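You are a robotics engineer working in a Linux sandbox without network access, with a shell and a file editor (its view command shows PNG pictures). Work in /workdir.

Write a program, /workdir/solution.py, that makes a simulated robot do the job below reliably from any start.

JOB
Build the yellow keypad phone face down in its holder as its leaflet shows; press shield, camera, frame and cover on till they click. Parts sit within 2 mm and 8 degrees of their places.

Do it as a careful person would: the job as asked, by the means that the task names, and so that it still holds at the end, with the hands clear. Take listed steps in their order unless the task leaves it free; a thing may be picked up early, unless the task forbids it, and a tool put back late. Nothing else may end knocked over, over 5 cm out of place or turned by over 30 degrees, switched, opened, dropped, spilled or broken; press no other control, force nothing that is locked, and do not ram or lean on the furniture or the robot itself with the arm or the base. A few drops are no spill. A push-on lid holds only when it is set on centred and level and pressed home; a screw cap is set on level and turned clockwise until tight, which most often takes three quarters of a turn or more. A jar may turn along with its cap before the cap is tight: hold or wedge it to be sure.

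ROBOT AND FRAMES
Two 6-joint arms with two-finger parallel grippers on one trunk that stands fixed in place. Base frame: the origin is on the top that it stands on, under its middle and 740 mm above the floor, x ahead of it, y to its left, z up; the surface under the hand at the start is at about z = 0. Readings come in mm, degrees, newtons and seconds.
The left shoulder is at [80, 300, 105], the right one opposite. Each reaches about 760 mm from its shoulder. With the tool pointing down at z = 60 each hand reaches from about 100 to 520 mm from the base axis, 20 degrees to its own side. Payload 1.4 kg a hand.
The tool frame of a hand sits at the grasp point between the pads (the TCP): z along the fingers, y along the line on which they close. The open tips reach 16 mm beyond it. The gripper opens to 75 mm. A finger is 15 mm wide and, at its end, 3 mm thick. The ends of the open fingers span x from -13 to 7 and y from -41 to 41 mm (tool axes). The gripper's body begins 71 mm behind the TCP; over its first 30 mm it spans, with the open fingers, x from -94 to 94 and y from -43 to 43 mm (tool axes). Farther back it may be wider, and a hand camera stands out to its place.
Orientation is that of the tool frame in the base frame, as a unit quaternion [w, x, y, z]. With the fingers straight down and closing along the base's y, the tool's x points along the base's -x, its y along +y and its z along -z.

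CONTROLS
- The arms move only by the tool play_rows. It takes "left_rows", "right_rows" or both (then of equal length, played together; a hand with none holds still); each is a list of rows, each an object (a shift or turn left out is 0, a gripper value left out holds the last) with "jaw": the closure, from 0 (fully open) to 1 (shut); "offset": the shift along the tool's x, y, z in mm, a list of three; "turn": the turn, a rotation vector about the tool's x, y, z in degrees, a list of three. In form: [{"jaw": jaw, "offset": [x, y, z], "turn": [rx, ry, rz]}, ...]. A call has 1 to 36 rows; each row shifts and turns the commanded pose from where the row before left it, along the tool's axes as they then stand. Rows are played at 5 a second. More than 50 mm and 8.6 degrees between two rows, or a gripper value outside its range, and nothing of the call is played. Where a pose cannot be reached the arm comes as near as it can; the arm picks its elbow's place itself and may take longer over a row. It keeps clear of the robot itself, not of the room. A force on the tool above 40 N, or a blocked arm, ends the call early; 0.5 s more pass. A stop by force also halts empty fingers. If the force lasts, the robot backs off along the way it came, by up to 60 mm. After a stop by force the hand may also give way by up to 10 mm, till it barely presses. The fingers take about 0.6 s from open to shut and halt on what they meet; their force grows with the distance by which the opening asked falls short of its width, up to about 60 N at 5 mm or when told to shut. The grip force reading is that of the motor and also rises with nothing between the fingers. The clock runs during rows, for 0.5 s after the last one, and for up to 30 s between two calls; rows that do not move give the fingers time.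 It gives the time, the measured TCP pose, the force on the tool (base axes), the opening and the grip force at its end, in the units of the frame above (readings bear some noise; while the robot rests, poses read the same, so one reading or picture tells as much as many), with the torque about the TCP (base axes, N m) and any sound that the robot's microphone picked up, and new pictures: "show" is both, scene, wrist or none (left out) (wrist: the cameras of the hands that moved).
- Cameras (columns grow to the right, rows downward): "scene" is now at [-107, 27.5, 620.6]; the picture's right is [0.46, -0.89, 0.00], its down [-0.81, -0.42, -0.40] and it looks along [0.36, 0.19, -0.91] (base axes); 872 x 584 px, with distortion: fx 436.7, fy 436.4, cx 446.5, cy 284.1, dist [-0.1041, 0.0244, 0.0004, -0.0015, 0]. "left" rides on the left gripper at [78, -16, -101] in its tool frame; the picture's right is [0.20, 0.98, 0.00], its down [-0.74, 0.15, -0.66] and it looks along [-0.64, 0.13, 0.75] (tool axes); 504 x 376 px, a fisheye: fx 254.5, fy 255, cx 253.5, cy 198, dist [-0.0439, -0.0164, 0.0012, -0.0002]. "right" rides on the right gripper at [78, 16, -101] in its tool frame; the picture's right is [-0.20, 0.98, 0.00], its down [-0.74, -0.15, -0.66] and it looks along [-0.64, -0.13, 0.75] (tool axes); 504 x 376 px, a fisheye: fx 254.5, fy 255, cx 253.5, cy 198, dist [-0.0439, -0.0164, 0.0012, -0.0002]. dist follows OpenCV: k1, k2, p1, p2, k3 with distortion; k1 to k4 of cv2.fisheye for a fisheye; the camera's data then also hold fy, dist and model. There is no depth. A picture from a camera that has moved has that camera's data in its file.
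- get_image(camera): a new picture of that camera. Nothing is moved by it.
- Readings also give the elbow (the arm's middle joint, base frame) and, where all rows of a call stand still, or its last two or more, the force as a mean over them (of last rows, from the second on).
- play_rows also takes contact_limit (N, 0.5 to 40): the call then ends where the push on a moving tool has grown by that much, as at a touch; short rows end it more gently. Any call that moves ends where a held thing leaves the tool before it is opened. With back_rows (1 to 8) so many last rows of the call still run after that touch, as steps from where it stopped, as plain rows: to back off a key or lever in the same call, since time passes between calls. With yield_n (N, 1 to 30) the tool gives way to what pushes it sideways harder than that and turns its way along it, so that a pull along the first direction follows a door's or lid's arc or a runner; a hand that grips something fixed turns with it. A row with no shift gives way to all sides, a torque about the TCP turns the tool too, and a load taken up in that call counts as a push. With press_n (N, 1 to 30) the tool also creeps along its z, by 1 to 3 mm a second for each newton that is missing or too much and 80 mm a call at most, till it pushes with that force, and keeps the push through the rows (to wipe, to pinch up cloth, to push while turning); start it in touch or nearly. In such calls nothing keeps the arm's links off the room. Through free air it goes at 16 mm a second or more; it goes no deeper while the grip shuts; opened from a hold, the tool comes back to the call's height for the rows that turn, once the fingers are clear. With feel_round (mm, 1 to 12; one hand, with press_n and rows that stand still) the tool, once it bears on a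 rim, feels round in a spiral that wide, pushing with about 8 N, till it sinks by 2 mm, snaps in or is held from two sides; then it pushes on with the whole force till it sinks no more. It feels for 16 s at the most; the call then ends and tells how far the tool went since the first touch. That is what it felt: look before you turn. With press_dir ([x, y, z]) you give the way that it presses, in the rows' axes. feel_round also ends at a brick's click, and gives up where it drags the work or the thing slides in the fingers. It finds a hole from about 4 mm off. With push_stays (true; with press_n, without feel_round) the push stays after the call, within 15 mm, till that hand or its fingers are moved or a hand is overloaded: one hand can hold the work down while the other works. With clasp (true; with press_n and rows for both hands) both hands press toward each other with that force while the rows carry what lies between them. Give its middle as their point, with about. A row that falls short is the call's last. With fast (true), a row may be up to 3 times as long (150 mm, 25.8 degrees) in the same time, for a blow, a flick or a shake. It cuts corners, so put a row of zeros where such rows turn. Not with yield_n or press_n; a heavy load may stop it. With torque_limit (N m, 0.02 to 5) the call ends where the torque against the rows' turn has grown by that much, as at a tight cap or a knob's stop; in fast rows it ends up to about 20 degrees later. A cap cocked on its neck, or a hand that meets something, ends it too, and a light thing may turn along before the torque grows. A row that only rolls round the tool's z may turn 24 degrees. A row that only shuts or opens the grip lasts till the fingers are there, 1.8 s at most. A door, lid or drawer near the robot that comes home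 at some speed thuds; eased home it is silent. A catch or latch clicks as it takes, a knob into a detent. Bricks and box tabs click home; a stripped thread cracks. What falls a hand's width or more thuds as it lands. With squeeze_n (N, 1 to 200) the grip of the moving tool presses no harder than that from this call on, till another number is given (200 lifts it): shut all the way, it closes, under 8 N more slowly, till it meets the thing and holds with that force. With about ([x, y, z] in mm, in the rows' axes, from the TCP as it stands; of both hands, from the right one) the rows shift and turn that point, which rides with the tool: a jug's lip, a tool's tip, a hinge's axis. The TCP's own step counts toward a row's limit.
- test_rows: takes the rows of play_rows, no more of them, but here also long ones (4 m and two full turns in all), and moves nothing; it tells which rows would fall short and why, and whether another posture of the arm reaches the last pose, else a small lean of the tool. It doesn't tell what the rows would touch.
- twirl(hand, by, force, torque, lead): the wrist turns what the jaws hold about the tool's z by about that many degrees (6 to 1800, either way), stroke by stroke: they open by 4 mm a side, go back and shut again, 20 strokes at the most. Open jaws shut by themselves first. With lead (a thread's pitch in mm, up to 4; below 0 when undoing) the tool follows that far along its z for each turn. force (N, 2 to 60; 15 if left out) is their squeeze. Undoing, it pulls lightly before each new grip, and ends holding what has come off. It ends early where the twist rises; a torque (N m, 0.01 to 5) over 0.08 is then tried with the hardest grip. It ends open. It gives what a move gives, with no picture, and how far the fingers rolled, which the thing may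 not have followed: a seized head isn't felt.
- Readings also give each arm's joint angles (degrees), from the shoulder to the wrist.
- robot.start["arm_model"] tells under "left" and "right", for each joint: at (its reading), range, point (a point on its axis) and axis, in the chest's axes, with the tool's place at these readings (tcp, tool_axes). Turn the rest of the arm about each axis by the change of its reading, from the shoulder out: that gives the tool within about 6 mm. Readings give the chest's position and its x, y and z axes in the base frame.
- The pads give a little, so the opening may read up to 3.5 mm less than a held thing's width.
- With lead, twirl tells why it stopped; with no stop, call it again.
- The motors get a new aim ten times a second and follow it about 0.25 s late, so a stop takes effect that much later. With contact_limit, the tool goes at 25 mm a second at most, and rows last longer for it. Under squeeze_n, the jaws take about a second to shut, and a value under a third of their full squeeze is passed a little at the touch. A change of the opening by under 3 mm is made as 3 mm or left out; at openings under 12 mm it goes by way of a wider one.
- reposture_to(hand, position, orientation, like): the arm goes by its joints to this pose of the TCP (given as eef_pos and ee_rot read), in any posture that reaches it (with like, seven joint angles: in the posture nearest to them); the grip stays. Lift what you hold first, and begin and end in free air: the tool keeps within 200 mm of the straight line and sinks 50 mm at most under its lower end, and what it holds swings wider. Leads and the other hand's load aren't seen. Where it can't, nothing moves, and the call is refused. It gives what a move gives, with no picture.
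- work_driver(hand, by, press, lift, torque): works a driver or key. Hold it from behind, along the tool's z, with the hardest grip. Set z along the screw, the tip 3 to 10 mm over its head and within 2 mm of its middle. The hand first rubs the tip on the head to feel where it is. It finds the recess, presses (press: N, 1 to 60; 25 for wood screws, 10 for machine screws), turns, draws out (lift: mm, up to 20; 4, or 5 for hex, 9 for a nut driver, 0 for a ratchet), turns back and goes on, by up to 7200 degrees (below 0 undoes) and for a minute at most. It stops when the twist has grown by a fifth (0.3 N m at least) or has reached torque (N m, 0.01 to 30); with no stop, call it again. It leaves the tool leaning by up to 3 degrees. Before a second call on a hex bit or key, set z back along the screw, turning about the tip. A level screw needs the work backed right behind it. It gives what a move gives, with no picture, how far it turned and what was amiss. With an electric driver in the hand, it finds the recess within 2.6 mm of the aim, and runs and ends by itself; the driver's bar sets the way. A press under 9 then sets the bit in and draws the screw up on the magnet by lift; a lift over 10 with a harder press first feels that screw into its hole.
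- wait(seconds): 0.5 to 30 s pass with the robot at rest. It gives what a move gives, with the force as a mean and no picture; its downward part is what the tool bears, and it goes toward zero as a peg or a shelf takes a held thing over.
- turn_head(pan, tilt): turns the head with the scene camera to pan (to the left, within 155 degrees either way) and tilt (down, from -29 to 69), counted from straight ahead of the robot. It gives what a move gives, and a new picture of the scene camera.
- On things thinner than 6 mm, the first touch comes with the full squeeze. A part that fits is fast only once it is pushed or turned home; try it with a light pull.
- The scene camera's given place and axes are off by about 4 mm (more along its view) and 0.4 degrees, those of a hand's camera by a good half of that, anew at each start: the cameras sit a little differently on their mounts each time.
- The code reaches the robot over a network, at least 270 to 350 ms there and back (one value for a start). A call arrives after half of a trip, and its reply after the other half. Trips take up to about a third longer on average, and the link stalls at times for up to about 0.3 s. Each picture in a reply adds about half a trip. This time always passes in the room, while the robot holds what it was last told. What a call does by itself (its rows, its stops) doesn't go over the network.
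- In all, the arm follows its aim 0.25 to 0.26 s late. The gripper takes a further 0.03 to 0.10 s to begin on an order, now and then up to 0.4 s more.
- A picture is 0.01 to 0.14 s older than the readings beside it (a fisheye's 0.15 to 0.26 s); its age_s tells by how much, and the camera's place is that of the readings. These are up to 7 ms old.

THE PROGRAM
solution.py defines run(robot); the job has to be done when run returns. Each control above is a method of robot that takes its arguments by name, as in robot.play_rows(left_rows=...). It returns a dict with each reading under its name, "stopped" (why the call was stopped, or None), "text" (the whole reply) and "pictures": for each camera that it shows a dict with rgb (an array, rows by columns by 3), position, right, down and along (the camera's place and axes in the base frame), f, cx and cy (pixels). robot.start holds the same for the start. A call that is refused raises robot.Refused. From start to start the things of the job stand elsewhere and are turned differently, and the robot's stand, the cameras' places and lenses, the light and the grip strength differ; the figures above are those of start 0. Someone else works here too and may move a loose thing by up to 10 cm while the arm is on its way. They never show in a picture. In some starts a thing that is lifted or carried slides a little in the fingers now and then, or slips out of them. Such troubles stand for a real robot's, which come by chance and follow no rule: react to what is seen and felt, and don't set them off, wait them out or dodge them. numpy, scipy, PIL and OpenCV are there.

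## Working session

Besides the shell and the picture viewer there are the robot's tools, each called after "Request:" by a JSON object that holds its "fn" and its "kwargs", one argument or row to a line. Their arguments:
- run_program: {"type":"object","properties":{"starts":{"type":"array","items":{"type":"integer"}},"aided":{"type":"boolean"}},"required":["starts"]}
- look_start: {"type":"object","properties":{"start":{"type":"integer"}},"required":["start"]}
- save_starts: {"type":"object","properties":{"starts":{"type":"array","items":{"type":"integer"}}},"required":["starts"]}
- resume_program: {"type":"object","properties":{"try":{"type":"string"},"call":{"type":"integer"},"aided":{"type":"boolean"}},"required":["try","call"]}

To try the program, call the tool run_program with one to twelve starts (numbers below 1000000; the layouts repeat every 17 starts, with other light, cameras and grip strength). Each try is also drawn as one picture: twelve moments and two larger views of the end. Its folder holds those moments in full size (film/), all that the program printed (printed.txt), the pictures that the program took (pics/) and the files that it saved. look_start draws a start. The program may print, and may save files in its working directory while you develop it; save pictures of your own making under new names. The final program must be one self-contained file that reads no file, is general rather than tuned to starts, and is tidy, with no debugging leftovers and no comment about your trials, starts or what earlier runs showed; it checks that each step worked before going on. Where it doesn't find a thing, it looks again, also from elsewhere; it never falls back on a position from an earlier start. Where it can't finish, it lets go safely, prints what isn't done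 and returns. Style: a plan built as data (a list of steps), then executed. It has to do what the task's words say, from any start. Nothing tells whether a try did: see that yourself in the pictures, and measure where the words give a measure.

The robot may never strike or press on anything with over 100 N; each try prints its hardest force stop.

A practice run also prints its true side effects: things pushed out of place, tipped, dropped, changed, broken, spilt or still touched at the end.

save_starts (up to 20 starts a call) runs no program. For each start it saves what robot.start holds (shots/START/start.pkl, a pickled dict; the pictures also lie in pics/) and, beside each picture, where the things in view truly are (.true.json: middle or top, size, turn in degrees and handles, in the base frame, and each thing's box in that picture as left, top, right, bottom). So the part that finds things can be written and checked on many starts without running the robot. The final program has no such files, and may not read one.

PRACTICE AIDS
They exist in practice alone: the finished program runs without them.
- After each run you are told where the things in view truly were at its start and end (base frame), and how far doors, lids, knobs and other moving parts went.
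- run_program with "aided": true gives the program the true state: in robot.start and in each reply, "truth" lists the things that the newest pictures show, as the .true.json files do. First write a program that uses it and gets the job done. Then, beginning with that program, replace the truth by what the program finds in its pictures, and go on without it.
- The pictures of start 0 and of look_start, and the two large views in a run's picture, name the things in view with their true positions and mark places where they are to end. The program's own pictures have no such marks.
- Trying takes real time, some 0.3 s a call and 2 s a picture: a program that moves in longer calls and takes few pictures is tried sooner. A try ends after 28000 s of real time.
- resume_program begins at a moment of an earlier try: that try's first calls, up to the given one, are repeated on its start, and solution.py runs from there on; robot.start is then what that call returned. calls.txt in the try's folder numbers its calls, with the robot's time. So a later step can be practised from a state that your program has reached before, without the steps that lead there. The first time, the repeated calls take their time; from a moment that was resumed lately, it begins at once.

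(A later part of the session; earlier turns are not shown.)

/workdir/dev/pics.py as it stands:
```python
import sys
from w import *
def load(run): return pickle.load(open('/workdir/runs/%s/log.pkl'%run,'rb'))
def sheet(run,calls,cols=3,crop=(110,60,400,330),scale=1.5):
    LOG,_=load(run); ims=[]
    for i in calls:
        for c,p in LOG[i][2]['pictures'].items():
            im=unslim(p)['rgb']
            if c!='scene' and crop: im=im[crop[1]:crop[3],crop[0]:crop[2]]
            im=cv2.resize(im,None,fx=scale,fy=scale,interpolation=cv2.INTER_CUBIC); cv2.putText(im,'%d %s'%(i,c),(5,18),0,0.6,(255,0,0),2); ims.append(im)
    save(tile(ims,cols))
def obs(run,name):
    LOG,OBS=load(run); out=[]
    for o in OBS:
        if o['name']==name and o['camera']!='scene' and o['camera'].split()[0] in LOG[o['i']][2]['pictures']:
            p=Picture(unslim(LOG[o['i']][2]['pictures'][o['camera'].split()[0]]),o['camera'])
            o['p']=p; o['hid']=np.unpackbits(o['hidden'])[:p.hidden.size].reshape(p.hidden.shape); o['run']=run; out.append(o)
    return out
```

Request:
{"fn": "run_program", "kwargs": {
  "starts": [85,86,87,88,89,90,91,92,93,94,95,96]
}}

```text
start 85: the program ran to its end; ended at 1735 s after 485 calls; force stops 0; side effects: none; picture: runs/040_start85/film.png
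truly, at the start (base frame, mm): front shell middle [295.0, 276.0, 18.0], turned -74.0 degrees; rubber keypad middle [273.0, 41.0, 16.0], turned -87.0 degrees; display module middle [162.0, 165.0, 2.0], turned -85.0 degrees; blue earpiece middle [255.0, -37.0, 15.0], turned -87.0 degrees; circuit board middle [271.0, 359.0, 15.0], turned -74.0 degrees; torch lamp middle [457.0, -27.0, 8.0], turned 88.0 degrees; vibration motor middle [405.0, -29.0, 16.0], turned -87.0 degrees; ringer speaker middle [445.0, -27.0, 15.0], turned -87.0 degrees; sim card middle [483.0, -25.0, 13.0], turned -87.0 degrees; green battery middle [441.0, 50.0, 16.0], turned -87.0 degrees; shield can middle [425.0, 242.0, 2.0], turned -6.0 degrees; square camera middle [330.0, -33.0, 15.0], turned -87.0 degrees; inner frame middle [247.0, 442.0, 18.0], turned -74.0 degrees; battery cover middle [222.0, 524.0, 17.0], turned -74.0 degrees; screen bracket middle [425.0, -264.0, 9.0], turned -90.0 degrees; dimmer knob middle [365.0, -242.0, 9.0], turned -90.0 degrees
truly, at the end (base frame, mm): front shell middle [345.0, 170.0, 27.0], turned -90.0 degrees; inner frame middle [345.0, 170.0, 31.0], turned -90.0 degrees; battery cover middle [345.0, 170.0, 35.0], turned -90.0 degrees; microscope base middle [330.0, -470.0, 20.0], turned -90.0 degrees; housing rack middle [259.0, 400.0, 7.0], turned -74.0 degrees; focus arm middle [296.0, -612.0, 20.0], turned -90.0 degrees; lamp bracket middle [297.0, -323.0, 10.0], turned -90.0 degrees; ring light middle [430.0, -612.0, 11.0], turned -90.0 degrees; collar middle [240.0, -242.0, 6.0], turned -90.0 degrees; spacer tube middle [305.0, -242.0, 23.0], turned -90.0 degrees; dimmer knob middle [365.0, -242.0, 9.0], turned -90.0 degrees; screen bracket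 middle [425.0, -264.0, 9.0], turned -90.0 degrees; microscope camera middle [245.0, -170.0, 21.0], turned -90.0 degrees; zoom lens middle [330.0, -172.0, 48.0], turned -90.0 degrees; microscope parts rack middle [352.0, -765.0, 11.0], turned -90.0 degrees; microscope leaflet middle [614.0, -450.0, 133.0], turned -90.0 degrees

start 86: the program ran to its end; ended at 1500 s after 504 calls; force stops 0; side effects: none; picture: runs/040_start86/film.png
truly, at the start (base frame, mm): front shell middle [387.0, 94.0, 18.0], turned -84.0 degrees; rubber keypad middle [184.0, -143.0, 16.0], turned -94.0 degrees; display module middle [455.0, -30.0, 6.0], turned -140.0 degrees; blue earpiece middle [156.0, -218.0, 15.0], turned -94.0 degrees; circuit board middle [378.0, 179.0, 15.0], turned -84.0 degrees; torch lamp middle [347.0, -212.0, 8.0], turned -12.0 degrees; vibration motor middle [306.0, -228.0, 16.0], turned -94.0 degrees; ringer speaker middle [346.0, -231.0, 15.0], turned -94.0 degrees; sim card middle [384.0, -233.0, 13.0], turned -94.0 degrees; green battery middle [351.0, -154.0, 16.0], turned -94.0 degrees; shield can middle [230.0, 27.0, 2.0], turned 141.0 degrees; square camera middle [231.0, -223.0, 15.0], turned -94.0 degrees; inner frame middle [369.0, 265.0, 18.0], turned -84.0 degrees; battery cover middle [361.0, 351.0, 17.0], turned -84.0 degrees; zoom lens middle [330.0, -372.0, 48.0], turned -90.0 degrees; housing rack middle [374.0, 222.0, 7.0], turned -84.0 degrees
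truly, at the end (base frame, mm): front shell middle [345.0, -30.0, 27.0], turned -90.0 degrees; inner frame middle [345.0, -30.0, 31.0], turned -90.0 degrees; battery cover middle [345.0, -30.0, 35.0], turned -90.0 degrees; collar middle [240.0, -442.0, 6.0], turned -90.0 degrees; spacer tube middle [305.0, -442.0, 23.0], turned -90.0 degrees; sim tray packet middle [305.0, 475.0, 14.0], turned -15.0 degrees; microscope camera middle [245.0, -370.0, 21.0], turned -90.0 degrees; lamp bracket middle [297.0, -523.0, 10.0], turned -90.0 degrees; zoom lens middle [330.0, -372.0, 48.0], turned -90.0 degrees; dimmer knob middle [365.0, -442.0, 9.0], turned -90.0 degrees; adapter ring middle [240.0, -298.0, 12.0], turned -90.0 degrees; clamp nut middle [315.0, -305.0, 12.0], turned -90.0 degrees; screen bracket middle [425.0, -464.0, 9.0], turned -90.0 degrees; microscope base middle [330.0, -670.0, 20.0], turned -90.0 degrees; housing rack middle [374.0, 222.0, 7.0], turned -84.0 degrees; small parts rack middle [271.0, -184.0, 7.0], turned -94.0 degrees

start 87: the program ran to its end; ended at 1696 s after 453 calls; force stops 0; side effects: none; picture: runs/040_start87/film.png
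truly, at the start (base frame, mm): front shell middle [331.0, 293.0, 18.0], turned -77.0 degrees; rubber keypad middle [275.0, 70.0, 16.0], turned -90.0 degrees; display module middle [500.0, -19.0, 10.0], turned 174.0 degrees; blue earpiece middle [253.0, -7.0, 15.0], turned -90.0 degrees; circuit board middle [311.0, 377.0, 15.0], turned -77.0 degrees; torch lamp middle [512.0, 253.0, 2.0], turned -177.0 degrees; vibration motor middle [403.0, -7.0, 16.0], turned -90.0 degrees; ringer speaker middle [443.0, -7.0, 15.0], turned -90.0 degrees; sim card middle [482.0, -7.0, 16.0], turned -90.0 degrees; green battery middle [443.0, 70.0, 16.0], turned -90.0 degrees; shield can middle [118.0, 17.0, 2.0], turned -123.0 degrees; square camera middle [328.0, -7.0, 15.0], turned -90.0 degrees; inner frame middle [292.0, 461.0, 18.0], turned -77.0 degrees; battery cover middle [272.0, 544.0, 17.0], turned -77.0 degrees; screen bracket middle [425.0, -264.0, 9.0], turned -90.0 degrees; dimmer knob middle [365.0, -242.0, 9.0], turned -90.0 degrees
truly, at the end (base frame, mm): front shell middle [345.0, 170.0, 27.0], turned -90.0 degrees; inner frame middle [345.0, 170.0, 31.0], turned -90.0 degrees; battery cover middle [345.0, 170.0, 35.0], turned -90.0 degrees; microscope base middle [330.0, -470.0, 20.0], turned -90.0 degrees; housing rack middle [302.0, 419.0, 7.0], turned -77.0 degrees; focus arm middle [296.0, -612.0, 20.0], turned -90.0 degrees; lamp bracket middle [297.0, -323.0, 10.0], turned -90.0 degrees; ring light middle [430.0, -612.0, 11.0], turned -90.0 degrees; spacer tube middle [305.0, -242.0, 23.0], turned -90.0 degrees; collar middle [240.0, -242.0, 6.0], turned -90.0 degrees; dimmer knob middle [365.0, -242.0, 9.0], turned -90.0 degrees; screen bracket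 middle [425.0, -264.0, 9.0], turned -90.0 degrees; microscope camera middle [245.0, -170.0, 21.0], turned -90.0 degrees; microscope parts rack middle [352.0, -765.0, 11.0], turned -90.0 degrees; zoom lens middle [330.0, -172.0, 48.0], turned -90.0 degrees; microscope leaflet middle [614.0, -450.0, 133.0], turned -90.0 degrees

start 88: the program ran to its end; ended at 1420 s after 441 calls; force stops 0; side effects: none; picture: runs/040_start88/film.png
truly, at the start (base frame, mm): front shell middle [370.0, -18.0, 18.0], turned -88.0 degrees; rubber keypad middle [277.0, -243.0, 16.0], turned -91.0 degrees; display module middle [182.0, -55.0, 2.0], turned -36.0 degrees; blue earpiece middle [254.0, -319.0, 15.0], turned -91.0 degrees; circuit board middle [367.0, 68.0, 15.0], turned -88.0 degrees; torch lamp middle [205.0, -221.0, 2.0], turned -97.0 degrees; vibration motor middle [404.0, -321.0, 16.0], turned -91.0 degrees; ringer speaker middle [444.0, -322.0, 15.0], turned -91.0 degrees; sim card middle [482.0, -322.0, 13.0], turned -91.0 degrees; green battery middle [445.0, -245.0, 16.0], turned -91.0 degrees; shield can middle [211.0, -121.0, 2.0], turned -55.0 degrees; square camera middle [329.0, -320.0, 15.0], turned -91.0 degrees; inner frame middle [365.0, 154.0, 18.0], turned -88.0 degrees; battery cover middle [362.0, 240.0, 17.0], turned -88.0 degrees; small parts rack middle [367.0, -279.0, 7.0], turned -91.0 degrees; sim tray packet middle [305.0, 375.0, 14.0], turned -15.0 degrees
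truly, at the end (base frame, mm): front shell middle [345.0, -130.0, 27.0], turned -90.0 degrees; circuit board middle [344.0, -130.0, 29.0], turned -90.0 degrees; green battery middle [335.0, -130.0, 34.0], turned -90.0 degrees; inner frame middle [345.0, -130.0, 31.0], turned -90.0 degrees; battery cover middle [345.0, -130.0, 35.0], turned -90.0 degrees; microscope camera middle [245.0, -470.0, 21.0], turned -90.0 degrees; zoom lens middle [330.0, -472.0, 48.0], turned -90.0 degrees; spacer tube middle [305.0, -542.0, 23.0], turned -90.0 degrees; collar middle [240.0, -542.0, 6.0], turned -90.0 degrees; adapter ring middle [240.0, -398.0, 12.0], turned -90.0 degrees; clamp nut middle [315.0, -405.0, 12.0], turned -90.0 degrees; sim tray packet middle [305.0, 375.0, 14.0], turned -15.0 degrees; dimmer knob middle [365.0, -542.0, 9.0], turned -90.0 degrees; lamp bracket middle [297.0, -623.0, 10.0], turned -90.0 degrees; screen bracket middle [425.0, -564.0, 9.0], turned -90.0 degrees; small parts rack middle [367.0, -279.0, 7.0], turned -91.0 degrees

start 89: the program ran to its end; ended at 1448 s after 438 calls; force stops 0; side effects: none; picture: runs/040_start89/film.png
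truly, at the start (base frame, mm): front shell middle [368.0, 91.0, 18.0], turned -92.0 degrees; rubber keypad middle [202.0, -132.0, 16.0], turned -87.0 degrees; display module middle [135.0, -206.0, 5.0], turned 100.0 degrees; blue earpiece middle [183.0, -210.0, 15.0], turned -87.0 degrees; circuit board middle [371.0, 177.0, 15.0], turned -92.0 degrees; torch lamp middle [485.0, -22.0, 2.0], turned -89.0 degrees; vibration motor middle [333.0, -203.0, 16.0], turned -87.0 degrees; ringer speaker middle [373.0, -201.0, 15.0], turned -87.0 degrees; sim card middle [411.0, -200.0, 13.0], turned -87.0 degrees; green battery middle [370.0, -125.0, 16.0], turned -87.0 degrees; shield can middle [483.0, -122.0, 2.0], turned 33.0 degrees; square camera middle [258.0, -206.0, 15.0], turned -87.0 degrees; inner frame middle [374.0, 263.0, 18.0], turned -92.0 degrees; battery cover middle [377.0, 349.0, 17.0], turned -92.0 degrees; zoom lens middle [330.0, -372.0, 48.0], turned -90.0 degrees; housing rack middle [373.0, 220.0, 7.0], turned -92.0 degrees
truly, at the end (base frame, mm): front shell middle [345.0, -30.0, 27.0], turned -90.0 degrees; inner frame middle [345.0, -30.0, 31.0], turned -90.0 degrees; battery cover middle [345.0, -30.0, 35.0], turned -90.0 degrees; collar middle [240.0, -442.0, 6.0], turned -90.0 degrees; spacer tube middle [305.0, -442.0, 23.0], turned -90.0 degrees; sim tray packet middle [305.0, 475.0, 14.0], turned -15.0 degrees; microscope camera middle [245.0, -370.0, 21.0], turned -90.0 degrees; lamp bracket middle [297.0, -523.0, 10.0], turned -90.0 degrees; zoom lens middle [330.0, -372.0, 48.0], turned -90.0 degrees; dimmer knob middle [365.0, -442.0, 9.0], turned -90.0 degrees; adapter ring middle [240.0, -298.0, 12.0], turned -90.0 degrees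; clamp nut middle [315.0, -305.0, 12.0], turned -90.0 degrees; screen bracket middle [425.0, -464.0, 9.0], turned -90.0 degrees; microscope base middle [330.0, -670.0, 20.0], turned -90.0 degrees; housing rack middle [373.0, 220.0, 7.0], turned -92.0 degrees; solder paste middle [535.0, -365.0, 20.0], turned -90.0 degrees

start 90: the program ran to its end; ended at 1571 s after 531 calls; force stops 0; side effects: none; picture: runs/040_start90/film.png
truly, at the start (base frame, mm): front shell middle [218.0, 36.0, 18.0], turned -100.0 degrees; rubber keypad middle [264.0, -170.0, 16.0], turned -90.0 degrees; display module middle [125.0, -135.0, 2.0], turned -56.0 degrees; blue earpiece middle [242.0, -247.0, 15.0], turned -90.0 degrees; circuit board middle [232.0, 120.0, 15.0], turned -100.0 degrees; torch lamp middle [189.0, -299.0, 2.0], turned -135.0 degrees; vibration motor middle [392.0, -248.0, 16.0], turned -90.0 degrees; ringer speaker middle [432.0, -248.0, 15.0], turned -90.0 degrees; sim card middle [470.0, -248.0, 13.0], turned -90.0 degrees; green battery middle [432.0, -171.0, 16.0], turned -90.0 degrees; shield can middle [252.0, -270.0, 8.0], turned 86.0 degrees; square camera middle [317.0, -248.0, 15.0], turned -90.0 degrees; inner frame middle [247.0, 205.0, 18.0], turned -100.0 degrees; battery cover middle [261.0, 290.0, 17.0], turned -100.0 degrees; clamp nut middle [315.0, -355.0, 12.0], turned -90.0 degrees; small parts rack middle [354.0, -206.0, 7.0], turned -90.0 degrees
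truly, at the end (base frame, mm): front shell middle [345.0, -80.0, 27.0], turned -90.0 degrees; inner frame middle [345.0, -80.0, 31.0], turned -90.0 degrees; battery cover middle [345.0, -80.0, 35.0], turned -90.0 degrees; microscope camera middle [245.0, -420.0, 21.0], turned -90.0 degrees; collar middle [240.0, -492.0, 6.0], turned -90.0 degrees; spacer tube middle [305.0, -492.0, 23.0], turned -90.0 degrees; zoom lens middle [330.0, -422.0, 48.0], turned -90.0 degrees; sim tray packet middle [305.0, 425.0, 14.0], turned -15.0 degrees; lamp bracket middle [297.0, -573.0, 10.0], turned -90.0 degrees; adapter ring middle [240.0, -348.0, 12.0], turned -90.0 degrees; dimmer knob middle [365.0, -492.0, 9.0], turned -90.0 degrees; clamp nut middle [315.0, -355.0, 12.0], turned -90.0 degrees; screen bracket middle [425.0, -514.0, 9.0], turned -90.0 degrees; microscope base middle [330.0, -720.0, 20.0], turned -90.0 degrees; solder paste middle [535.0, -415.0, 20.0], turned -90.0 degrees; small parts rack middle [354.0, -206.0, 7.0], turned -90.0 degrees

start 91: the program ran to its end; ended at 1700 s after 525 calls; force stops 0; side effects: none; picture: runs/040_start91/film.png
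truly, at the start (base frame, mm): front shell middle [416.0, -39.0, 18.0], turned -92.0 degrees; rubber keypad middle [283.0, -230.0, 16.0], turned -91.0 degrees; display module middle [122.0, -184.0, 2.0], turned -43.0 degrees; blue earpiece middle [260.0, -307.0, 15.0], turned -91.0 degrees; circuit board middle [418.0, 47.0, 15.0], turned -92.0 degrees; torch lamp middle [408.0, 9.0, 8.0], turned 17.0 degrees; vibration motor middle [410.0, -309.0, 16.0], turned -91.0 degrees; ringer speaker middle [450.0, -309.0, 15.0], turned -91.0 degrees; sim card middle [488.0, -310.0, 13.0], turned -91.0 degrees; green battery middle [451.0, -232.0, 16.0], turned -91.0 degrees; shield can middle [483.0, -332.0, 8.0], turned -36.0 degrees; square camera middle [335.0, -308.0, 15.0], turned -91.0 degrees; inner frame middle [420.0, 133.0, 18.0], turned -92.0 degrees; battery cover middle [423.0, 219.0, 17.0], turned -92.0 degrees; small parts rack middle [372.0, -266.0, 7.0], turned -91.0 degrees; sim tray packet middle [305.0, 375.0, 14.0], turned -15.0 degrees
truly, at the end (base frame, mm): front shell middle [345.0, -130.0, 27.0], turned -90.0 degrees; inner frame middle [345.0, -130.0, 31.0], turned -90.0 degrees; battery cover middle [345.0, -130.0, 35.0], turned -90.0 degrees; microscope camera middle [245.0, -470.0, 21.0], turned -90.0 degrees; zoom lens middle [330.0, -472.0, 48.0], turned -90.0 degrees; spacer tube middle [305.0, -542.0, 23.0], turned -90.0 degrees; collar middle [240.0, -542.0, 6.0], turned -90.0 degrees; adapter ring middle [240.0, -398.0, 12.0], turned -90.0 degrees; clamp nut middle [315.0, -405.0, 12.0], turned -90.0 degrees; sim tray packet middle [305.0, 375.0, 14.0], turned -15.0 degrees; dimmer knob middle [365.0, -542.0, 9.0], turned -90.0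 degrees; lamp bracket middle [297.0, -623.0, 10.0], turned -90.0 degrees; screen bracket middle [425.0, -564.0, 9.0], turned -90.0 degrees; small parts rack middle [372.0, -266.0, 7.0], turned -91.0 degrees; solder paste middle [535.0, -465.0, 20.0], turned -90.0 degrees; microscope base middle [330.0, -770.0, 20.0], turned -90.0 degrees

start 92: the program ran to its end; ended at 1627 s after 572 calls; force stops 0; side effects: none; picture: runs/040_start92/film.png
truly, at the start (base frame, mm): front shell middle [302.0, 115.0, 18.0], turned -70.0 degrees; rubber keypad middle [275.0, -130.0, 16.0], turned -90.0 degrees; display module middle [180.0, -50.0, 2.0], turned 91.0 degrees; blue earpiece middle [253.0, -207.0, 15.0], turned -90.0 degrees; circuit board middle [273.0, 196.0, 15.0], turned -70.0 degrees; torch lamp middle [446.0, 8.0, 2.0], turned -40.0 degrees; vibration motor middle [403.0, -207.0, 16.0], turned -90.0 degrees; ringer speaker middle [443.0, -207.0, 15.0], turned -90.0 degrees; sim card middle [481.0, -207.0, 13.0], turned -90.0 degrees; green battery middle [443.0, -130.0, 16.0], turned -90.0 degrees; shield can middle [496.0, 28.0, 2.0], turned 4.0 degrees; square camera middle [328.0, -207.0, 15.0], turned -90.0 degrees; inner frame middle [244.0, 277.0, 18.0], turned -70.0 degrees; battery cover middle [215.0, 358.0, 17.0], turned -70.0 degrees; zoom lens middle [330.0, -372.0, 48.0], turned -90.0 degrees; clamp nut middle [315.0, -305.0, 12.0], turned -90.0 degrees
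truly, at the end (base frame, mm): front shell middle [345.0, -30.0, 27.0], turned -90.0 degrees; inner frame middle [345.0, -30.0, 31.0], turned -90.0 degrees; battery cover middle [345.0, -30.0, 35.0], turned -90.0 degrees; collar middle [240.0, -442.0, 6.0], turned -90.0 degrees; spacer tube middle [305.0, -442.0, 23.0], turned -90.0 degrees; sim tray packet middle [305.0, 475.0, 14.0], turned -15.0 degrees; lamp bracket middle [297.0, -523.0, 10.0], turned -90.0 degrees; microscope camera middle [245.0, -370.0, 21.0], turned -90.0 degrees; zoom lens middle [330.0, -372.0, 48.0], turned -90.0 degrees; dimmer knob middle [365.0, -442.0, 9.0], turned -90.0 degrees; adapter ring middle [240.0, -298.0, 12.0], turned -90.0 degrees; clamp nut middle [315.0, -305.0, 12.0], turned -90.0 degrees; screen bracket middle [425.0, -464.0, 9.0], turned -90.0 degrees; microscope base middle [330.0, -670.0, 20.0], turned -90.0 degrees; housing rack middle [258.0, 237.0, 7.0], turned -70.0 degrees; solder paste middle [535.0, -365.0, 20.0], turned -90.0 degrees

start 93: the program ran to its end; ended at 1598 s after 497 calls; force stops 0; side effects: none; picture: runs/040_start93/film.png
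truly, at the start (base frame, mm): front shell middle [259.0, -18.0, 18.0], turned -79.0 degrees; rubber keypad middle [290.0, -231.0, 16.0], turned -98.0 degrees; display module middle [374.0, -263.0, 14.0], turned 117.0 degrees; blue earpiece middle [258.0, -304.0, 15.0], turned -98.0 degrees; circuit board middle [242.0, 66.0, 15.0], turned -79.0 degrees; torch lamp middle [489.0, -120.0, 2.0], turned -32.0 degrees; vibration motor middle [406.0, -324.0, 16.0], turned -98.0 degrees; ringer speaker middle [446.0, -330.0, 15.0], turned -98.0 degrees; sim card middle [484.0, -335.0, 13.0], turned -98.0 degrees; green battery middle [456.0, -254.0, 16.0], turned -98.0 degrees; shield can middle [471.0, -354.0, 11.0], turned 1.0 degrees; square camera middle [332.0, -314.0, 15.0], turned -98.0 degrees; inner frame middle [225.0, 151.0, 18.0], turned -79.0 degrees; battery cover middle [208.0, 235.0, 17.0], turned -79.0 degrees; small parts rack middle [374.0, -278.0, 7.0], turned -98.0 degrees; sim tray packet middle [305.0, 375.0, 14.0], turned -15.0 degrees
truly, at the end (base frame, mm): front shell middle [345.0, -130.0, 27.0], turned -90.0 degrees; circuit board middle [345.0, -130.0, 29.0], turned -90.0 degrees; green battery middle [335.0, -130.0, 34.0], turned -90.0 degrees; inner frame middle [345.0, -130.0, 31.0], turned -90.0 degrees; battery cover middle [345.0, -130.0, 35.0], turned -90.0 degrees; microscope camera middle [245.0, -470.0, 21.0], turned -90.0 degrees; zoom lens middle [330.0, -472.0, 48.0], turned -90.0 degrees; spacer tube middle [305.0, -542.0, 23.0], turned -90.0 degrees; collar middle [240.0, -542.0, 6.0], turned -90.0 degrees; adapter ring middle [240.0, -398.0, 12.0], turned -90.0 degrees; clamp nut middle [315.0, -405.0, 12.0], turned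 -90.0 degrees; sim tray packet middle [305.0, 375.0, 14.0], turned -15.0 degrees; dimmer knob middle [365.0, -542.0, 9.0], turned -90.0 degrees; lamp bracket middle [297.0, -623.0, 10.0], turned -90.0 degrees; screen bracket middle [425.0, -564.0, 9.0], turned -90.0 degrees; small parts rack middle [374.0, -278.0, 7.0], turned -98.0 degrees

start 94: the program ran to its end; ended at 1591 s after 494 calls; force stops 0; side effects: none; picture: runs/040_start94/film.png
truly, at the start (base frame, mm): front shell middle [411.0, 99.0, 18.0], turned -86.0 degrees; rubber keypad middle [174.0, -121.0, 16.0], turned -93.0 degrees; display module middle [224.0, 34.0, 2.0], turned -152.0 degrees; blue earpiece middle [149.0, -197.0, 15.0], turned -93.0 degrees; circuit board middle [405.0, 185.0, 15.0], turned -86.0 degrees; torch lamp middle [445.0, -80.0, 2.0], turned 87.0 degrees; vibration motor middle [299.0, -203.0, 16.0], turned -93.0 degrees; ringer speaker middle [338.0, -205.0, 15.0], turned -93.0 degrees; sim card middle [376.0, -207.0, 13.0], turned -93.0 degrees; green battery middle [342.0, -128.0, 16.0], turned -93.0 degrees; shield can middle [486.0, -42.0, 2.0], turned 74.0 degrees; square camera middle [224.0, -200.0, 15.0], turned -93.0 degrees; inner frame middle [398.0, 271.0, 18.0], turned -86.0 degrees; battery cover middle [392.0, 357.0, 17.0], turned -86.0 degrees; housing rack middle [402.0, 228.0, 7.0], turned -86.0 degrees; zoom lens middle [330.0, -372.0, 48.0], turned -90.0 degrees
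truly, at the end (base frame, mm): front shell middle [345.0, -30.0, 27.0], turned -90.0 degrees; inner frame middle [345.0, -30.0, 31.0], turned -90.0 degrees; battery cover middle [345.0, -30.0, 35.0], turned -90.0 degrees; collar middle [240.0, -442.0, 6.0], turned -90.0 degrees; spacer tube middle [305.0, -442.0, 23.0], turned -90.0 degrees; sim tray packet middle [305.0, 475.0, 14.0], turned -15.0 degrees; lamp bracket middle [297.0, -523.0, 10.0], turned -90.0 degrees; microscope camera middle [245.0, -370.0, 21.0], turned -90.0 degrees; zoom lens middle [330.0, -372.0, 48.0], turned -90.0 degrees; dimmer knob middle [365.0, -442.0, 9.0], turned -90.0 degrees; adapter ring middle [240.0, -298.0, 12.0], turned -90.0 degrees; clamp nut middle [315.0, -305.0, 12.0], turned -90.0 degrees; screen bracket middle [425.0, -464.0, 9.0], turned -90.0 degrees; microscope base middle [330.0, -670.0, 20.0], turned -90.0 degrees; housing rack middle [402.0, 228.0, 7.0], turned -86.0 degrees; solder paste middle [535.0, -365.0, 20.0], turned -90.0 degrees

start 95: the program ran to its end; ended at 1506 s after 457 calls; force stops 0; side effects: none; picture: runs/040_start95/film.png
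truly, at the start (base frame, mm): front shell middle [324.0, 299.0, 18.0], turned -100.0 degrees; rubber keypad middle [265.0, 42.0, 16.0], turned -88.0 degrees; display module middle [156.0, 266.0, 2.0], turned 23.0 degrees; blue earpiece middle [246.0, -36.0, 15.0], turned -88.0 degrees; circuit board middle [339.0, 384.0, 15.0], turned -100.0 degrees; torch lamp middle [228.0, -54.0, 8.0], turned -1.0 degrees; vibration motor middle [396.0, -30.0, 16.0], turned -88.0 degrees; ringer speaker middle [436.0, -29.0, 15.0], turned -88.0 degrees; sim card middle [474.0, -28.0, 13.0], turned -88.0 degrees; green battery middle [433.0, 48.0, 16.0], turned -88.0 degrees; shield can middle [122.0, 89.0, 2.0], turned 2.0 degrees; square camera middle [321.0, -33.0, 15.0], turned -88.0 degrees; inner frame middle [354.0, 469.0, 18.0], turned -100.0 degrees; battery cover middle [369.0, 553.0, 17.0], turned -100.0 degrees; screen bracket middle [425.0, -264.0, 9.0], turned -90.0 degrees; dimmer knob middle [365.0, -242.0, 9.0], turned -90.0 degrees
truly, at the end (base frame, mm): front shell middle [345.0, 170.0, 27.0], turned -90.0 degrees; inner frame middle [345.0, 170.0, 31.0], turned -90.0 degrees; battery cover middle [345.0, 170.0, 35.0], turned -90.0 degrees; microscope base middle [330.0, -470.0, 20.0], turned -90.0 degrees; housing rack middle [347.0, 426.0, 7.0], turned -100.0 degrees; focus arm middle [296.0, -612.0, 20.0], turned -90.0 degrees; lamp bracket middle [297.0, -323.0, 10.0], turned -90.0 degrees; ring light middle [430.0, -612.0, 11.0], turned -90.0 degrees; spacer tube middle [305.0, -242.0, 23.0], turned -90.0 degrees; collar middle [240.0, -242.0, 6.0], turned -90.0 degrees; dimmer knob middle [365.0, -242.0, 9.0], turned -90.0 degrees; screen bracket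 middle [425.0, -264.0, 9.0], turned -90.0 degrees; microscope camera middle [245.0, -170.0, 21.0], turned -90.0 degrees; zoom lens middle [330.0, -172.0, 48.0], turned -90.0 degrees; microscope parts rack middle [352.0, -765.0, 11.0], turned -90.0 degrees; microscope leaflet middle [614.0, -450.0, 133.0], turned -90.0 degrees

start 96: the program ran to its end; ended at 1527 s after 470 calls; force stops 0; side effects: none; picture: runs/040_start96/film.png
truly, at the start (base frame, mm): front shell middle [386.0, 108.0, 18.0], turned -84.0 degrees; rubber keypad middle [277.0, -144.0, 16.0], turned -82.0 degrees; display module middle [480.0, -18.0, 2.0], turned 47.0 degrees; blue earpiece middle [266.0, -224.0, 15.0], turned -82.0 degrees; circuit board middle [378.0, 194.0, 15.0], turned -84.0 degrees; torch lamp middle [186.0, -78.0, 2.0], turned 144.0 degrees; vibration motor middle [414.0, -203.0, 16.0], turned -82.0 degrees; ringer speaker middle [454.0, -198.0, 15.0], turned -82.0 degrees; sim card middle [492.0, -193.0, 13.0], turned -82.0 degrees; green battery middle [443.0, -122.0, 16.0], turned -82.0 degrees; shield can middle [241.0, 109.0, 2.0], turned 115.0 degrees; square camera middle [340.0, -214.0, 15.0], turned -82.0 degrees; inner frame middle [369.0, 279.0, 18.0], turned -84.0 degrees; battery cover middle [360.0, 365.0, 17.0], turned -84.0 degrees; zoom lens middle [330.0, -372.0, 48.0], turned -90.0 degrees; housing rack middle [373.0, 237.0, 7.0], turned -84.0 degrees
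truly, at the end (base frame, mm): front shell middle [345.0, -30.0, 27.0], turned -90.0 degrees; inner frame middle [345.0, -30.0, 31.0], turned -90.0 degrees; battery cover middle [345.0, -30.0, 35.0], turned -90.0 degrees; collar middle [240.0, -442.0, 6.0], turned -90.0 degrees; spacer tube middle [305.0, -442.0, 23.0], turned -90.0 degrees; sim tray packet middle [305.0, 475.0, 14.0], turned -15.0 degrees; microscope camera middle [245.0, -370.0, 21.0], turned -90.0 degrees; lamp bracket middle [297.0, -523.0, 10.0], turned -90.0 degrees; zoom lens middle [330.0, -372.0, 48.0], turned -90.0 degrees; dimmer knob middle [365.0, -442.0, 9.0], turned -90.0 degrees; adapter ring middle [240.0, -298.0, 12.0], turned -90.0 degrees; clamp nut middle [315.0, -305.0, 12.0], turned -90.0 degrees; screen bracket middle [425.0, -464.0, 9.0], turned -90.0 degrees; microscope base middle [330.0, -670.0, 20.0], turned -90.0 degrees; housing rack middle [373.0, 237.0, 7.0], turned -84.0 degrees; solder paste middle [535.0, -365.0, 20.0], turned -90.0 degrees
```

```bash
cd /workdir/runs; for s in 85 86 87 88 89 90 91 92 93 94 95 96; do echo "== $s: $(ls 040_start$s | tr '\n' ' ') pics $(ls 040_start$s/pics/*.png | wc -l)"; cat 040_start$s/printed.txt | head -5; done; head -30 040_start85/calls.txt; tail -5 040_start85/calls.txt; ls 040_start85/pics | head -20
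```

```text
== 85: calls.txt film film.png pics printed.txt solution.py  pics 377
== 86: calls.txt film film.png pics printed.txt solution.py  pics 351
== 87: calls.txt film film.png pics printed.txt solution.py  pics 357
== 88: calls.txt film film.png pics printed.txt solution.py  pics 328
== 89: calls.txt film film.png pics printed.txt solution.py  pics 318
== 90: calls.txt film film.png pics printed.txt solution.py  pics 353
== 91: calls.txt film film.png pics printed.txt solution.py  pics 418
== 92: calls.txt film film.png pics printed.txt solution.py  pics 363
== 93: calls.txt film film.png pics printed.txt solution.py  pics 352
== 94: calls.txt film film.png pics printed.txt solution.py  pics 379
== 95: calls.txt film film.png pics printed.txt solution.py  pics 347
== 96: calls.txt film film.png pics printed.txt solution.py  pics 361
1 4.0 s play_rows
2 5.4 s play_rows
3 7.5 s play_rows
4 12.1 s play_rows
5 13.5 s play_rows
6 15.6 s play_rows
7 17.9 s turn_head
8 24.5 s play_rows
9 29.4 s play_rows
10 36.4 s play_rows
11 40.6 s play_rows
12 45.5 s play_rows
13 48.0 s play_rows
14 50.6 s play_rows
15 53.1 s play_rows
16 56.6 s play_rows
17 59.4 s play_rows
18 61.8 s play_rows
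19 64.2 s play_rows
20 67.1 s play_rows
21 69.8 s play_rows
22 71.4 s play_rows
23 73.5 s play_rows
24 76.3 s play_rows
25 79.2 s play_rows
26 81.8 s play_rows
27 84.8 s play_rows
28 86.8 s play_rows
29 90.1 s play_rows
30 92.9 s play_rows
481 1718.0 s play_rows
482 1721.8 s play_rows
483 1727.0 s play_rows
484 1729.3 s play_rows
485 1734.6 s play_rows
000_left.json
000_left.png
000_right.json
000_right.png
000_scene.json
000_scene.png
002_left.json
002_left.png
004_left.json
004_left.png
007_right.json
007_right.png
008_right.json
008_right.png
009_scene.json
009_scene.png
010_left.json
010_left.png
012_left.json
012_left.png
```

View /workdir/runs/040_start85/film.png

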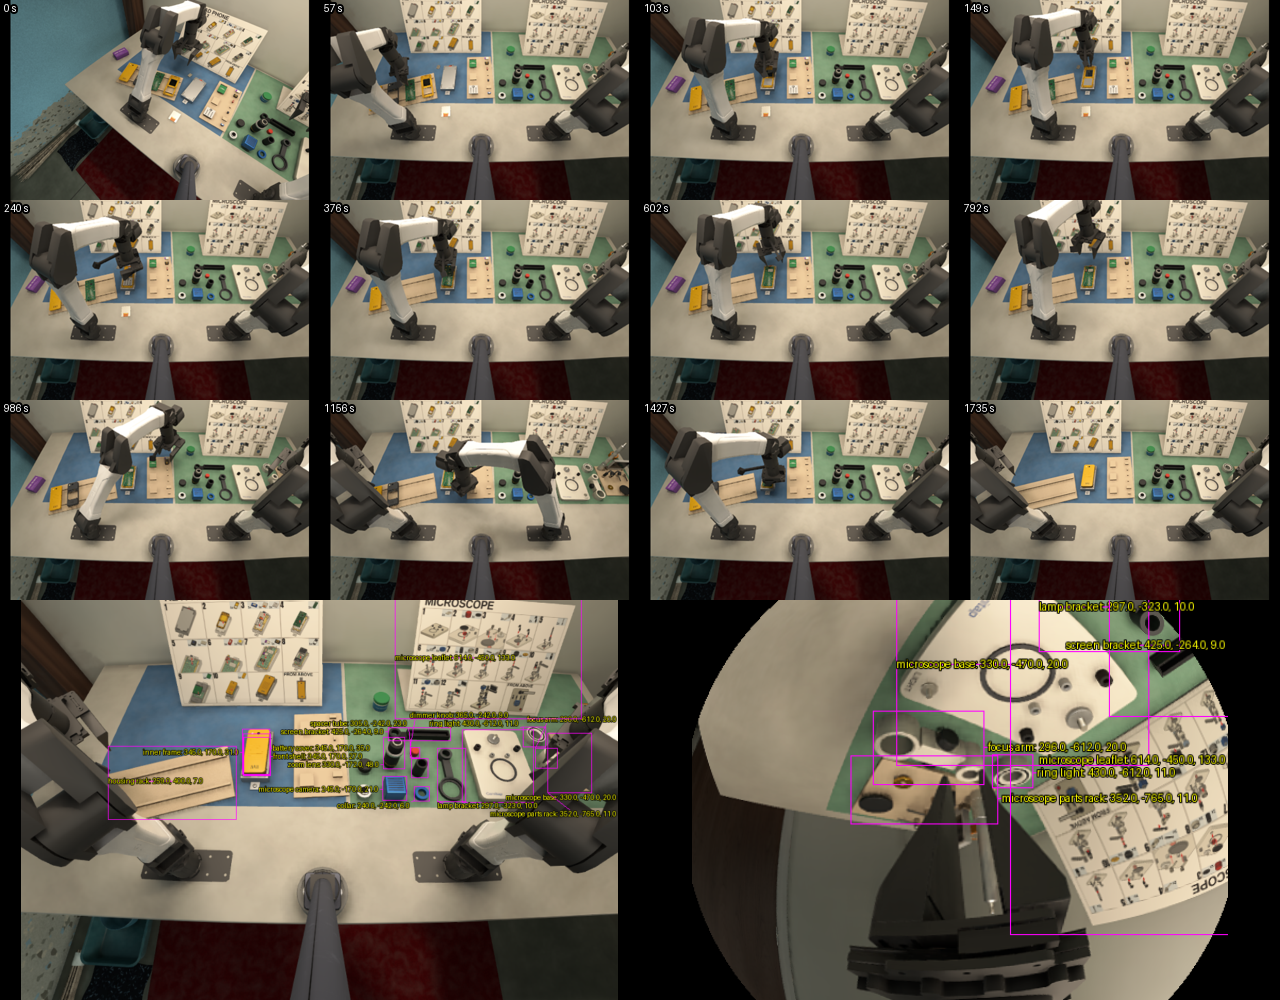

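```bash
cd /workdir/dev; cat ver.py; cat ../runs/040_start85/pics/012_left.json; echo; sed -n '/^PLAN/,$p' ../solution.py
```

```text
from pics import *
import re,glob
def sheet(pat,mark,out,w=74,l=150,s=2.6):
    ims=[]
    for d in sorted(glob.glob(f'/workdir/runs/{pat}*')):
        run=d.split('/')[-1]; LOG,OBS=load(run)
        i=[int(re.match(r'\[(\d+)\]',x)[1]) for x in open(d+'/lines.txt') if mark in x][0]
        o=[o for o in OBS if o['i']<=i and o['name']==out and o['fit'][3]>0.5]
        o=max([x for x in o if x['i']>=o[-1]['i']-2],key=lambda x:x['fit'][3])
        side=o['camera'].split()[0]; P=Picture(unslim(LOG[o['i']][2]['pictures'][side]),side); im=unslim(LOG[o['i']][2]['pictures'][side])['rgb']
        x,y=np.meshgrid(np.arange(-w/2,w/2,1/s),np.arange(l/2,-l/2,-1/s))
        u=P.project(carry(o['root'],np.c_[x.ravel(),y.ravel(),np.full(x.size,32)])).reshape(*x.shape,2).astype(np.float32)
        t=cv2.remap(im,u[...,0],u[...,1],cv2.INTER_CUBIC); cv2.putText(t,run[9:],(3,14),0,0.5,(255,0,0),2); ims.append(t)
    return tile(ims,6)
if __name__=='__main__': save(sheet(sys.argv[1],sys.argv[2],sys.argv[3]))
{"position": [183.8, 414.4, 228.6], "right": [-0.8245, 0.5657, 0.0101], "down": [0.4144, 0.5917, 0.6915], "along": [0.3852, 0.5743, -0.7224], "f": 254.5, "cx": 253.5, "cy": 198.0, "fy": 255.0, "dist": [-0.0439, -0.0164, 0.0012, -0.0002], "model": "fisheye", "age_s": 0.194}
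PLAN = [
    ("survey",), ("take_stock",), ("gauge_fingers",),
    ("fit", "shell"),
    ("fit", "earpiece"), ("fit", "keypad"), ("fit", "display"), ("check", "shell", "earpiece", "keypad", "display"),
    ("fit", "board"),
    ("fit", "shield"), ("press", "shield"), ("fit", "camera"), ("press", "camera"),
    ("fit", "motor"), ("fit", "lamp"),
    ("fit", "sim"), ("fit", "speaker"), ("check", "motor", "lamp", "sim", "speaker"),
    ("fit", "frame"), ("press", "frame", "motor", "lamp", "sim", "speaker"),
    ("fit", "battery"),
    ("fit", "cover"), ("press", "cover"), ("check", "shell"),
]


class Job:
    """The steps of the plan. Each returns once it has worked, and raises Stuck if it cannot be done."""

    def __init__(self, robot):
        self.bench = Bench(robot)
        self.world, self.finder = self.bench.world, Finder(self.bench)
        self.move = self.origin = None          # the move that is under way, and the place where it began
        self.clicked, self.clicks_before, self.insertions = set(), {}, Counter()

    def survey(self):
        """Learns how the hands' cameras sit, and finds holder and racks with the head's camera."""
        bench, world = self.bench, self.world
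        for hand in bench.hands:
            observe_fingers(world, hand)
            bench.park(hand)
            for opening in (45, 18):
                hand.grip(opening, look=True)
                observe_fingers(world, hand)
        for pan, tilt in ((0, 62), (25, 60), (-25, 60), (0, 48)):
            picture = Picture(bench.robot.turn_head(pan=pan, tilt=tilt)["pictures"]["scene"], "scene")
            world.put("scene", None, picture.read, doubt_of(4, 4, 5, 0.4, 0.4, 0.4))
            if all([name in world.places or self.spot_fixture(picture, name) for name in FIXTURES]):
                return
        raise Stuck("the holder and both racks are not to be seen")

    def spot_fixture(self, picture, name):
        world, doubt = self.world, doubt_of(10, 10, 0.2, 0.05, 0.05, 3)
        stock = [part for part in PARTS if PARTS[part].rack == name]
        world.put(name, None, flat(340, 0, 0, -90), doubt)
        for part in stock:
            world.put(part, name, flat(*PARTS[part].slot, RACK_TOP), doubt_of(0.4, 0.4, 0.1, 0.2, 0.2, 0.7))
        shape = Shape(assemble(world, name))
        for _, thing in search(picture, shape, world.pose(name, "scene"), 460, range(-40, 41, 4), 3.0):
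            place = world.pose("scene") @ thing
            world.put(name, None, flat(*place[:2, 3], 0, yaw_of(place)), doubt)
            found = observe(world, picture, name, None)
            if found.taken and found.likeness > SURE:
                return True
        for thing in stock + [name]:
            world.forget(thing)
        return False

    def take_stock(self):
        """Looks over the racks, and takes the parts that are not in their slots off the map."""
        bench, world = self.bench, self.world
        for rack, spots in RACK_HALVES.items():
            likeness = dict.fromkeys(world.children(rack), 0.0)
            for spot in spots:
                view = bench.view(bench.hover(carry(world.pose(rack), spot), HIGH))
                for name in likeness:
                    likeness[name] = max(likeness[name], observe(world, view, name, None).likeness)
            for name in likeness:
                if likeness[name] < 0.35:
                    world.forget(name)

    def gauge_fingers(self):
        """Each hand touches some flat tops within its reach, to learn where its fingers end."""
        bench = self.bench
        for hand in sorted(bench.hands, key=lambda hand: hand is not bench.active):
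            for name, spot in (("battery", (0, 0, 5.3)), ("holder", (0, 0, 22)), ("board", (0, 10, 1.3))):
                try:
                    stand = bench.fingertip(name, spot, [hand])[1] if name in self.world.places else None
                    if stand is not None and tilt_of(stand) < 12:
                        bench.touch(hand, name, stand)
                        bench.feel(hand, name, stand, 1.6)
                        hand.rise(16)
                except Trouble:
                    self.recover()

    def fit(self, name):
        """Puts a part in its seat from wherever it lies, and goes on until it is seen to sit well."""
        misses = Counter()
        for _ in range(14):
            try:
                posture = self.finder.find(name)
                if PARTS[name].card and self.world.pose(posture)[2, 3] < 2:
                    raise Stuck(f"the {name} lies flat on the bare top, where it cannot be pinched")
                near = self.at_seat(posture)
                if near and not inspect(self.bench, [name], self.clicked, self.allowed(name)):
                    return
                if near and PARTS[name].card and 0.5 < misfit(self.world, name, 0) < 14:
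                    self.insertions[name] += 1
                    coax(self.bench, name)
                else:
                    self.shift(posture, misses)
            except Trouble as trouble:
                self.recover(trouble)
        raise Stuck(f"the {name} does not go into its seat")

    def allowed(self, name):
        """The misfit that passes: a part that looks a shade off each time that it is put in does sit well."""
        return min(1 + 0.25 * max(self.insertions[name] - 1, 0), 1.75 + PARTS[name].card)

    def at_seat(self, posture):
        part = PARTS[posture]
        if part.host not in self.world.places:
            return False
        lie = step_of(lie_of(self.world, posture))
        return self.world.parents[posture] == part.host or np.abs(lie[:3]).max() < 3 and np.abs(lie[3:]).max() < 10

    def shift(self, posture, misses, final=True):
        """Takes a part a move nearer to its seat, or just to a rack, unless a neighbour has to make room first."""
        bench, planner = self.bench, Planner(self.bench, posture, misses)
        move = planner.plan(final)
        if move is None or move.cost > 2 * EASY:
            move = planner.clearing(move) or move
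        if move is None:
            self.finder.lose(posture)
            raise Trouble(f"no hand can take the {posture}")
        self.move, self.origin = move, Berth("holder", self.world.pose(move.name, "holder"))
        self.clicks_before[move.name] = self.clicks()
        try:
            pick(bench, move)
        except Missed:
            misses[move.grasp.kind] += 1
            raise
        if move.berth.seat:
            insert(bench, move)
            self.insertions[move.name] += 1
        else:
            lay_down(bench, move)
            if not PARTS[move.name].host or tilt_of(landing(move.name, move.grasp.hold, 0)) > 6:
                self.finder.lose(move.name, close_by=True)

    def check(self, *names):
        """Looks over parts again before they are covered, and puts right those that have been disturbed."""
        for name in inspect(self.bench, names, self.clicked, 1.5):
            self.fit(name)

    def clicks(self):
        return sum(hand.clicks for hand in self.bench.hands)

    def press(self, name, *beneath):
        """Presses a part till it clicks. If it does not, it is put in anew, after a check of what is beneath it."""
        def clicked():
            return self.clicks() > self.clicks_before.setdefault(name, self.clicks())

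        for _ in range(4):
            try:
                for spot in PARTS[name].spots * 2:
                    if not clicked():
                        press(self.bench, name, spot, clicked)
                if not clicked():
                    self.shift(name, Counter(), final=not beneath)
                    if beneath:
                        self.check(*beneath)
            except Trouble as trouble:
                self.recover(trouble)
            if clicked() and name in self.world.places:
                self.clicked.add(name)
                return pin(self.world, name)
            self.fit(name)
        raise Stuck(f"the {name} does not click")

    def recover(self, trouble=None):
        """Gets the hand empty and clear of the work, and the map right about what it held."""
        if isinstance(trouble, (Gone, Missed)):
            self.finder.lose(self.move.name, close_by=isinstance(trouble, Missed) and not self.move.hand.holding)
            self.move.hand.holding = None
        for _ in range(3):
            with contextlib.suppress(Trouble):
                return self.bench.active and self.free(self.bench.active)

    def free(self, hand):
        hand.play([hand.ease()] * 3, pace=0.5)
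        if hand.holding and hand.width > PARTS[hand.holding].size[self.move.grasp.kind[0]] - 3.5:
            self.put_aside()
        elif hand.holding:
            self.finder.lose(hand.holding)
            hand.holding = None
        if hand.width > 1.5 and hand.reply[hand.side + "_grasp_force"] > 5:
            hand.grip(max(12.2, hand.width + 4.5))
        if hand.place[2, 3] < CLEAR - 5:
            hand.drive(hand.over(hand.angles, CLEAR - hand.place[2, 3]), [hand.angles + hand.shoulder(8)], pace=0.5)

    def put_aside(self):
        """Lays the held part down on a rack, or else where it came from, so that it can be taken anew."""
        bench, move = self.bench, self.move
        hand, planner = move.hand, Planner(bench, move.name)
        hold = landing(move.name, move.grasp.hold, 0) @ move.grasp.hold
        berths = planner.stages()
        berths.sort(key=lambda berth: berth.cost + planner.awkwardness(hand, planner.place_of(berth) @ hold))
        berth = next((berth for berth in berths if bench.reaches(hand, planner.place_of(berth) @ hold)), self.origin)
        self.world.put(move.name, hand.side, inv(move.grasp.hold), SHIFTED)
        lay_down(bench, Move(move.name, hand, move.grasp, berth))
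        self.finder.lose(move.name, close_by=True)

    def withdraw(self):
        """Leaves the hands empty and clear of the work."""
        self.recover()
        with contextlib.suppress(Trouble):
            self.bench.make_way(None)


def run(robot):
    job = Job(robot)
    for index, (step, *arguments) in enumerate(PLAN):
        try:
            getattr(job, step)(*arguments)
        except Exception as trouble:        # whatever it is, the hands still have to let go and get clear
            print(f"Stopped: {trouble}. Not done:", ", ".join(" ".join(step) for step in PLAN[index:]))
            break
    job.withdraw()
```

```bash
cd /workdir/dev; cat src/x_dev.py 2>/dev/null || cat x_dev.py; ls src; ls ../runs/039_start73 | head; awk '{$1="";$2="";print}' ../runs/040_start9*/calls.txt | sort | uniq -c
```

```text
# ---- development harness
import pickle, time, traceback, copy
np.set_printoptions(linewidth=220,suppress=True,precision=2)
NAMES={'shell':'front shell','keypad':'rubber keypad','display':'display module','earpiece':'blue earpiece','board':'circuit board','lamp':'torch lamp','motor':'vibration motor','speaker':'ringer speaker','sim':'sim card','battery':'green battery','shield':'shield can','camera':'square camera','frame':'inner frame','cover':'battery cover'}
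CAP=globals().get("CAP",800); WALL=[]; LOG=[]; TRUTH={}; LINES=[]
def slim(o):
    d={k:v for k,v in o.items() if k!='pictures'}
    d['pictures']={c:dict(p,rgb=cv2.imencode('.png',np.asarray(p['rgb']))[1].tobytes()) for c,p in (o.get('pictures') or {}).items()}
    return d
def say(*a):
    LINES.append('[%d] '%(len(LOG)-1)+' '.join(('%.2f'%x if isinstance(x,float) else str(x)) for x in a))
class Spy:
    def __init__(s,robot):
        s._r=robot; s.start=robot.start; s.Refused=robot.Refused; LOG.append(('start',{},slim(robot.start))); s._t(robot.start)
    def _t(s,o):
        for t in o.get('truth') or []: TRUTH[t['name']]=t
    def __getattr__(s,n):
        def f(**k):
            if len(LOG)>CAP: raise SystemError('call cap')
            t0=time.time(); o=getattr(s._r,n)(**k); WALL.append(time.time()-t0); LOG.append((n,k,slim(o))); s._t(o); return o
        return f
OBS=[]; T0=time.time()
_observe=observe
def observe(world,picture,name,hidden,without=None,*a,**k):
    g=world.pose(name,picture.camera); snap=(dict(world.parents),dict(world.places)); n0=len(LINES)
    f=_observe(world,picture,name,hidden,without,*a,**k)
    if not world.arms: return f
    OBS.append(dict(i=len(LOG)-1,camera=picture.camera,name=name,without=without,guess=g,fit=(f.place,f.information,f.match,f.seen),snap=snap,root=world.pose(root_of(world,name),picture.camera),hidden=None if hidden is None else np.packbits(hidden)))
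    if f.seen>0: say('   see',name,'m',f.match,'l',f.likeness,'v',f.seen,'s',float(getattr(f,'surprise',0)),step_of(inv(g)@f.place))
    return f
def finish():
    say('END cpu',time.process_time(),'wall in calls',sum(WALL),'all',time.time()-T0); print('calls',len(LOG),'troubles',sum('TROUBLE' in l for l in LINES)-1)
    open('lines.txt','w').write('\n'.join(LINES)+'\n'); pickle.dump((LOG,OBS),open('log.pkl','wb'))
def tpose(t): return flat(*t['centre'][:2],t['foot_top_z'][0],t['yaw'])
def sounds(o): return [l for l in o['text'].split('\n') if not l.startswith(('left','right','time','chest','head'))]
def err(h,goal): return np.r_[h.place[:3,3]-goal[:3,3],rotvec(h.place[:3,:3]@goal[:3,:3].T)]
def true(name):
    t=TRUTH.get(NAMES.get(name.split()[0]),{}); return [t.get(k) for k in('centre','foot_top_z','yaw','tilt')]
_run=run
def experiment(robot): _run(robot)
def run(real):
    robot=Spy(real)
    try: experiment(robot)
    except Exception: print(traceback.format_exc()[-500:]); say(traceback.format_exc())
    finish()
0_head.py
a_geom.py
b_shape.py
c_vision.py
d_chain.py
e_things.py
f_map.py
g_hand.py
h_sight.py
i_bench.py
j_find.py
k_moves.py
l_parts.py
m_job.py
calls.txt
film
film.png
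lines.txt
log.pkl
pics
printed.txt
solution.py
   3297   s play_rows
    242   s test_rows
      7   s turn_head
```

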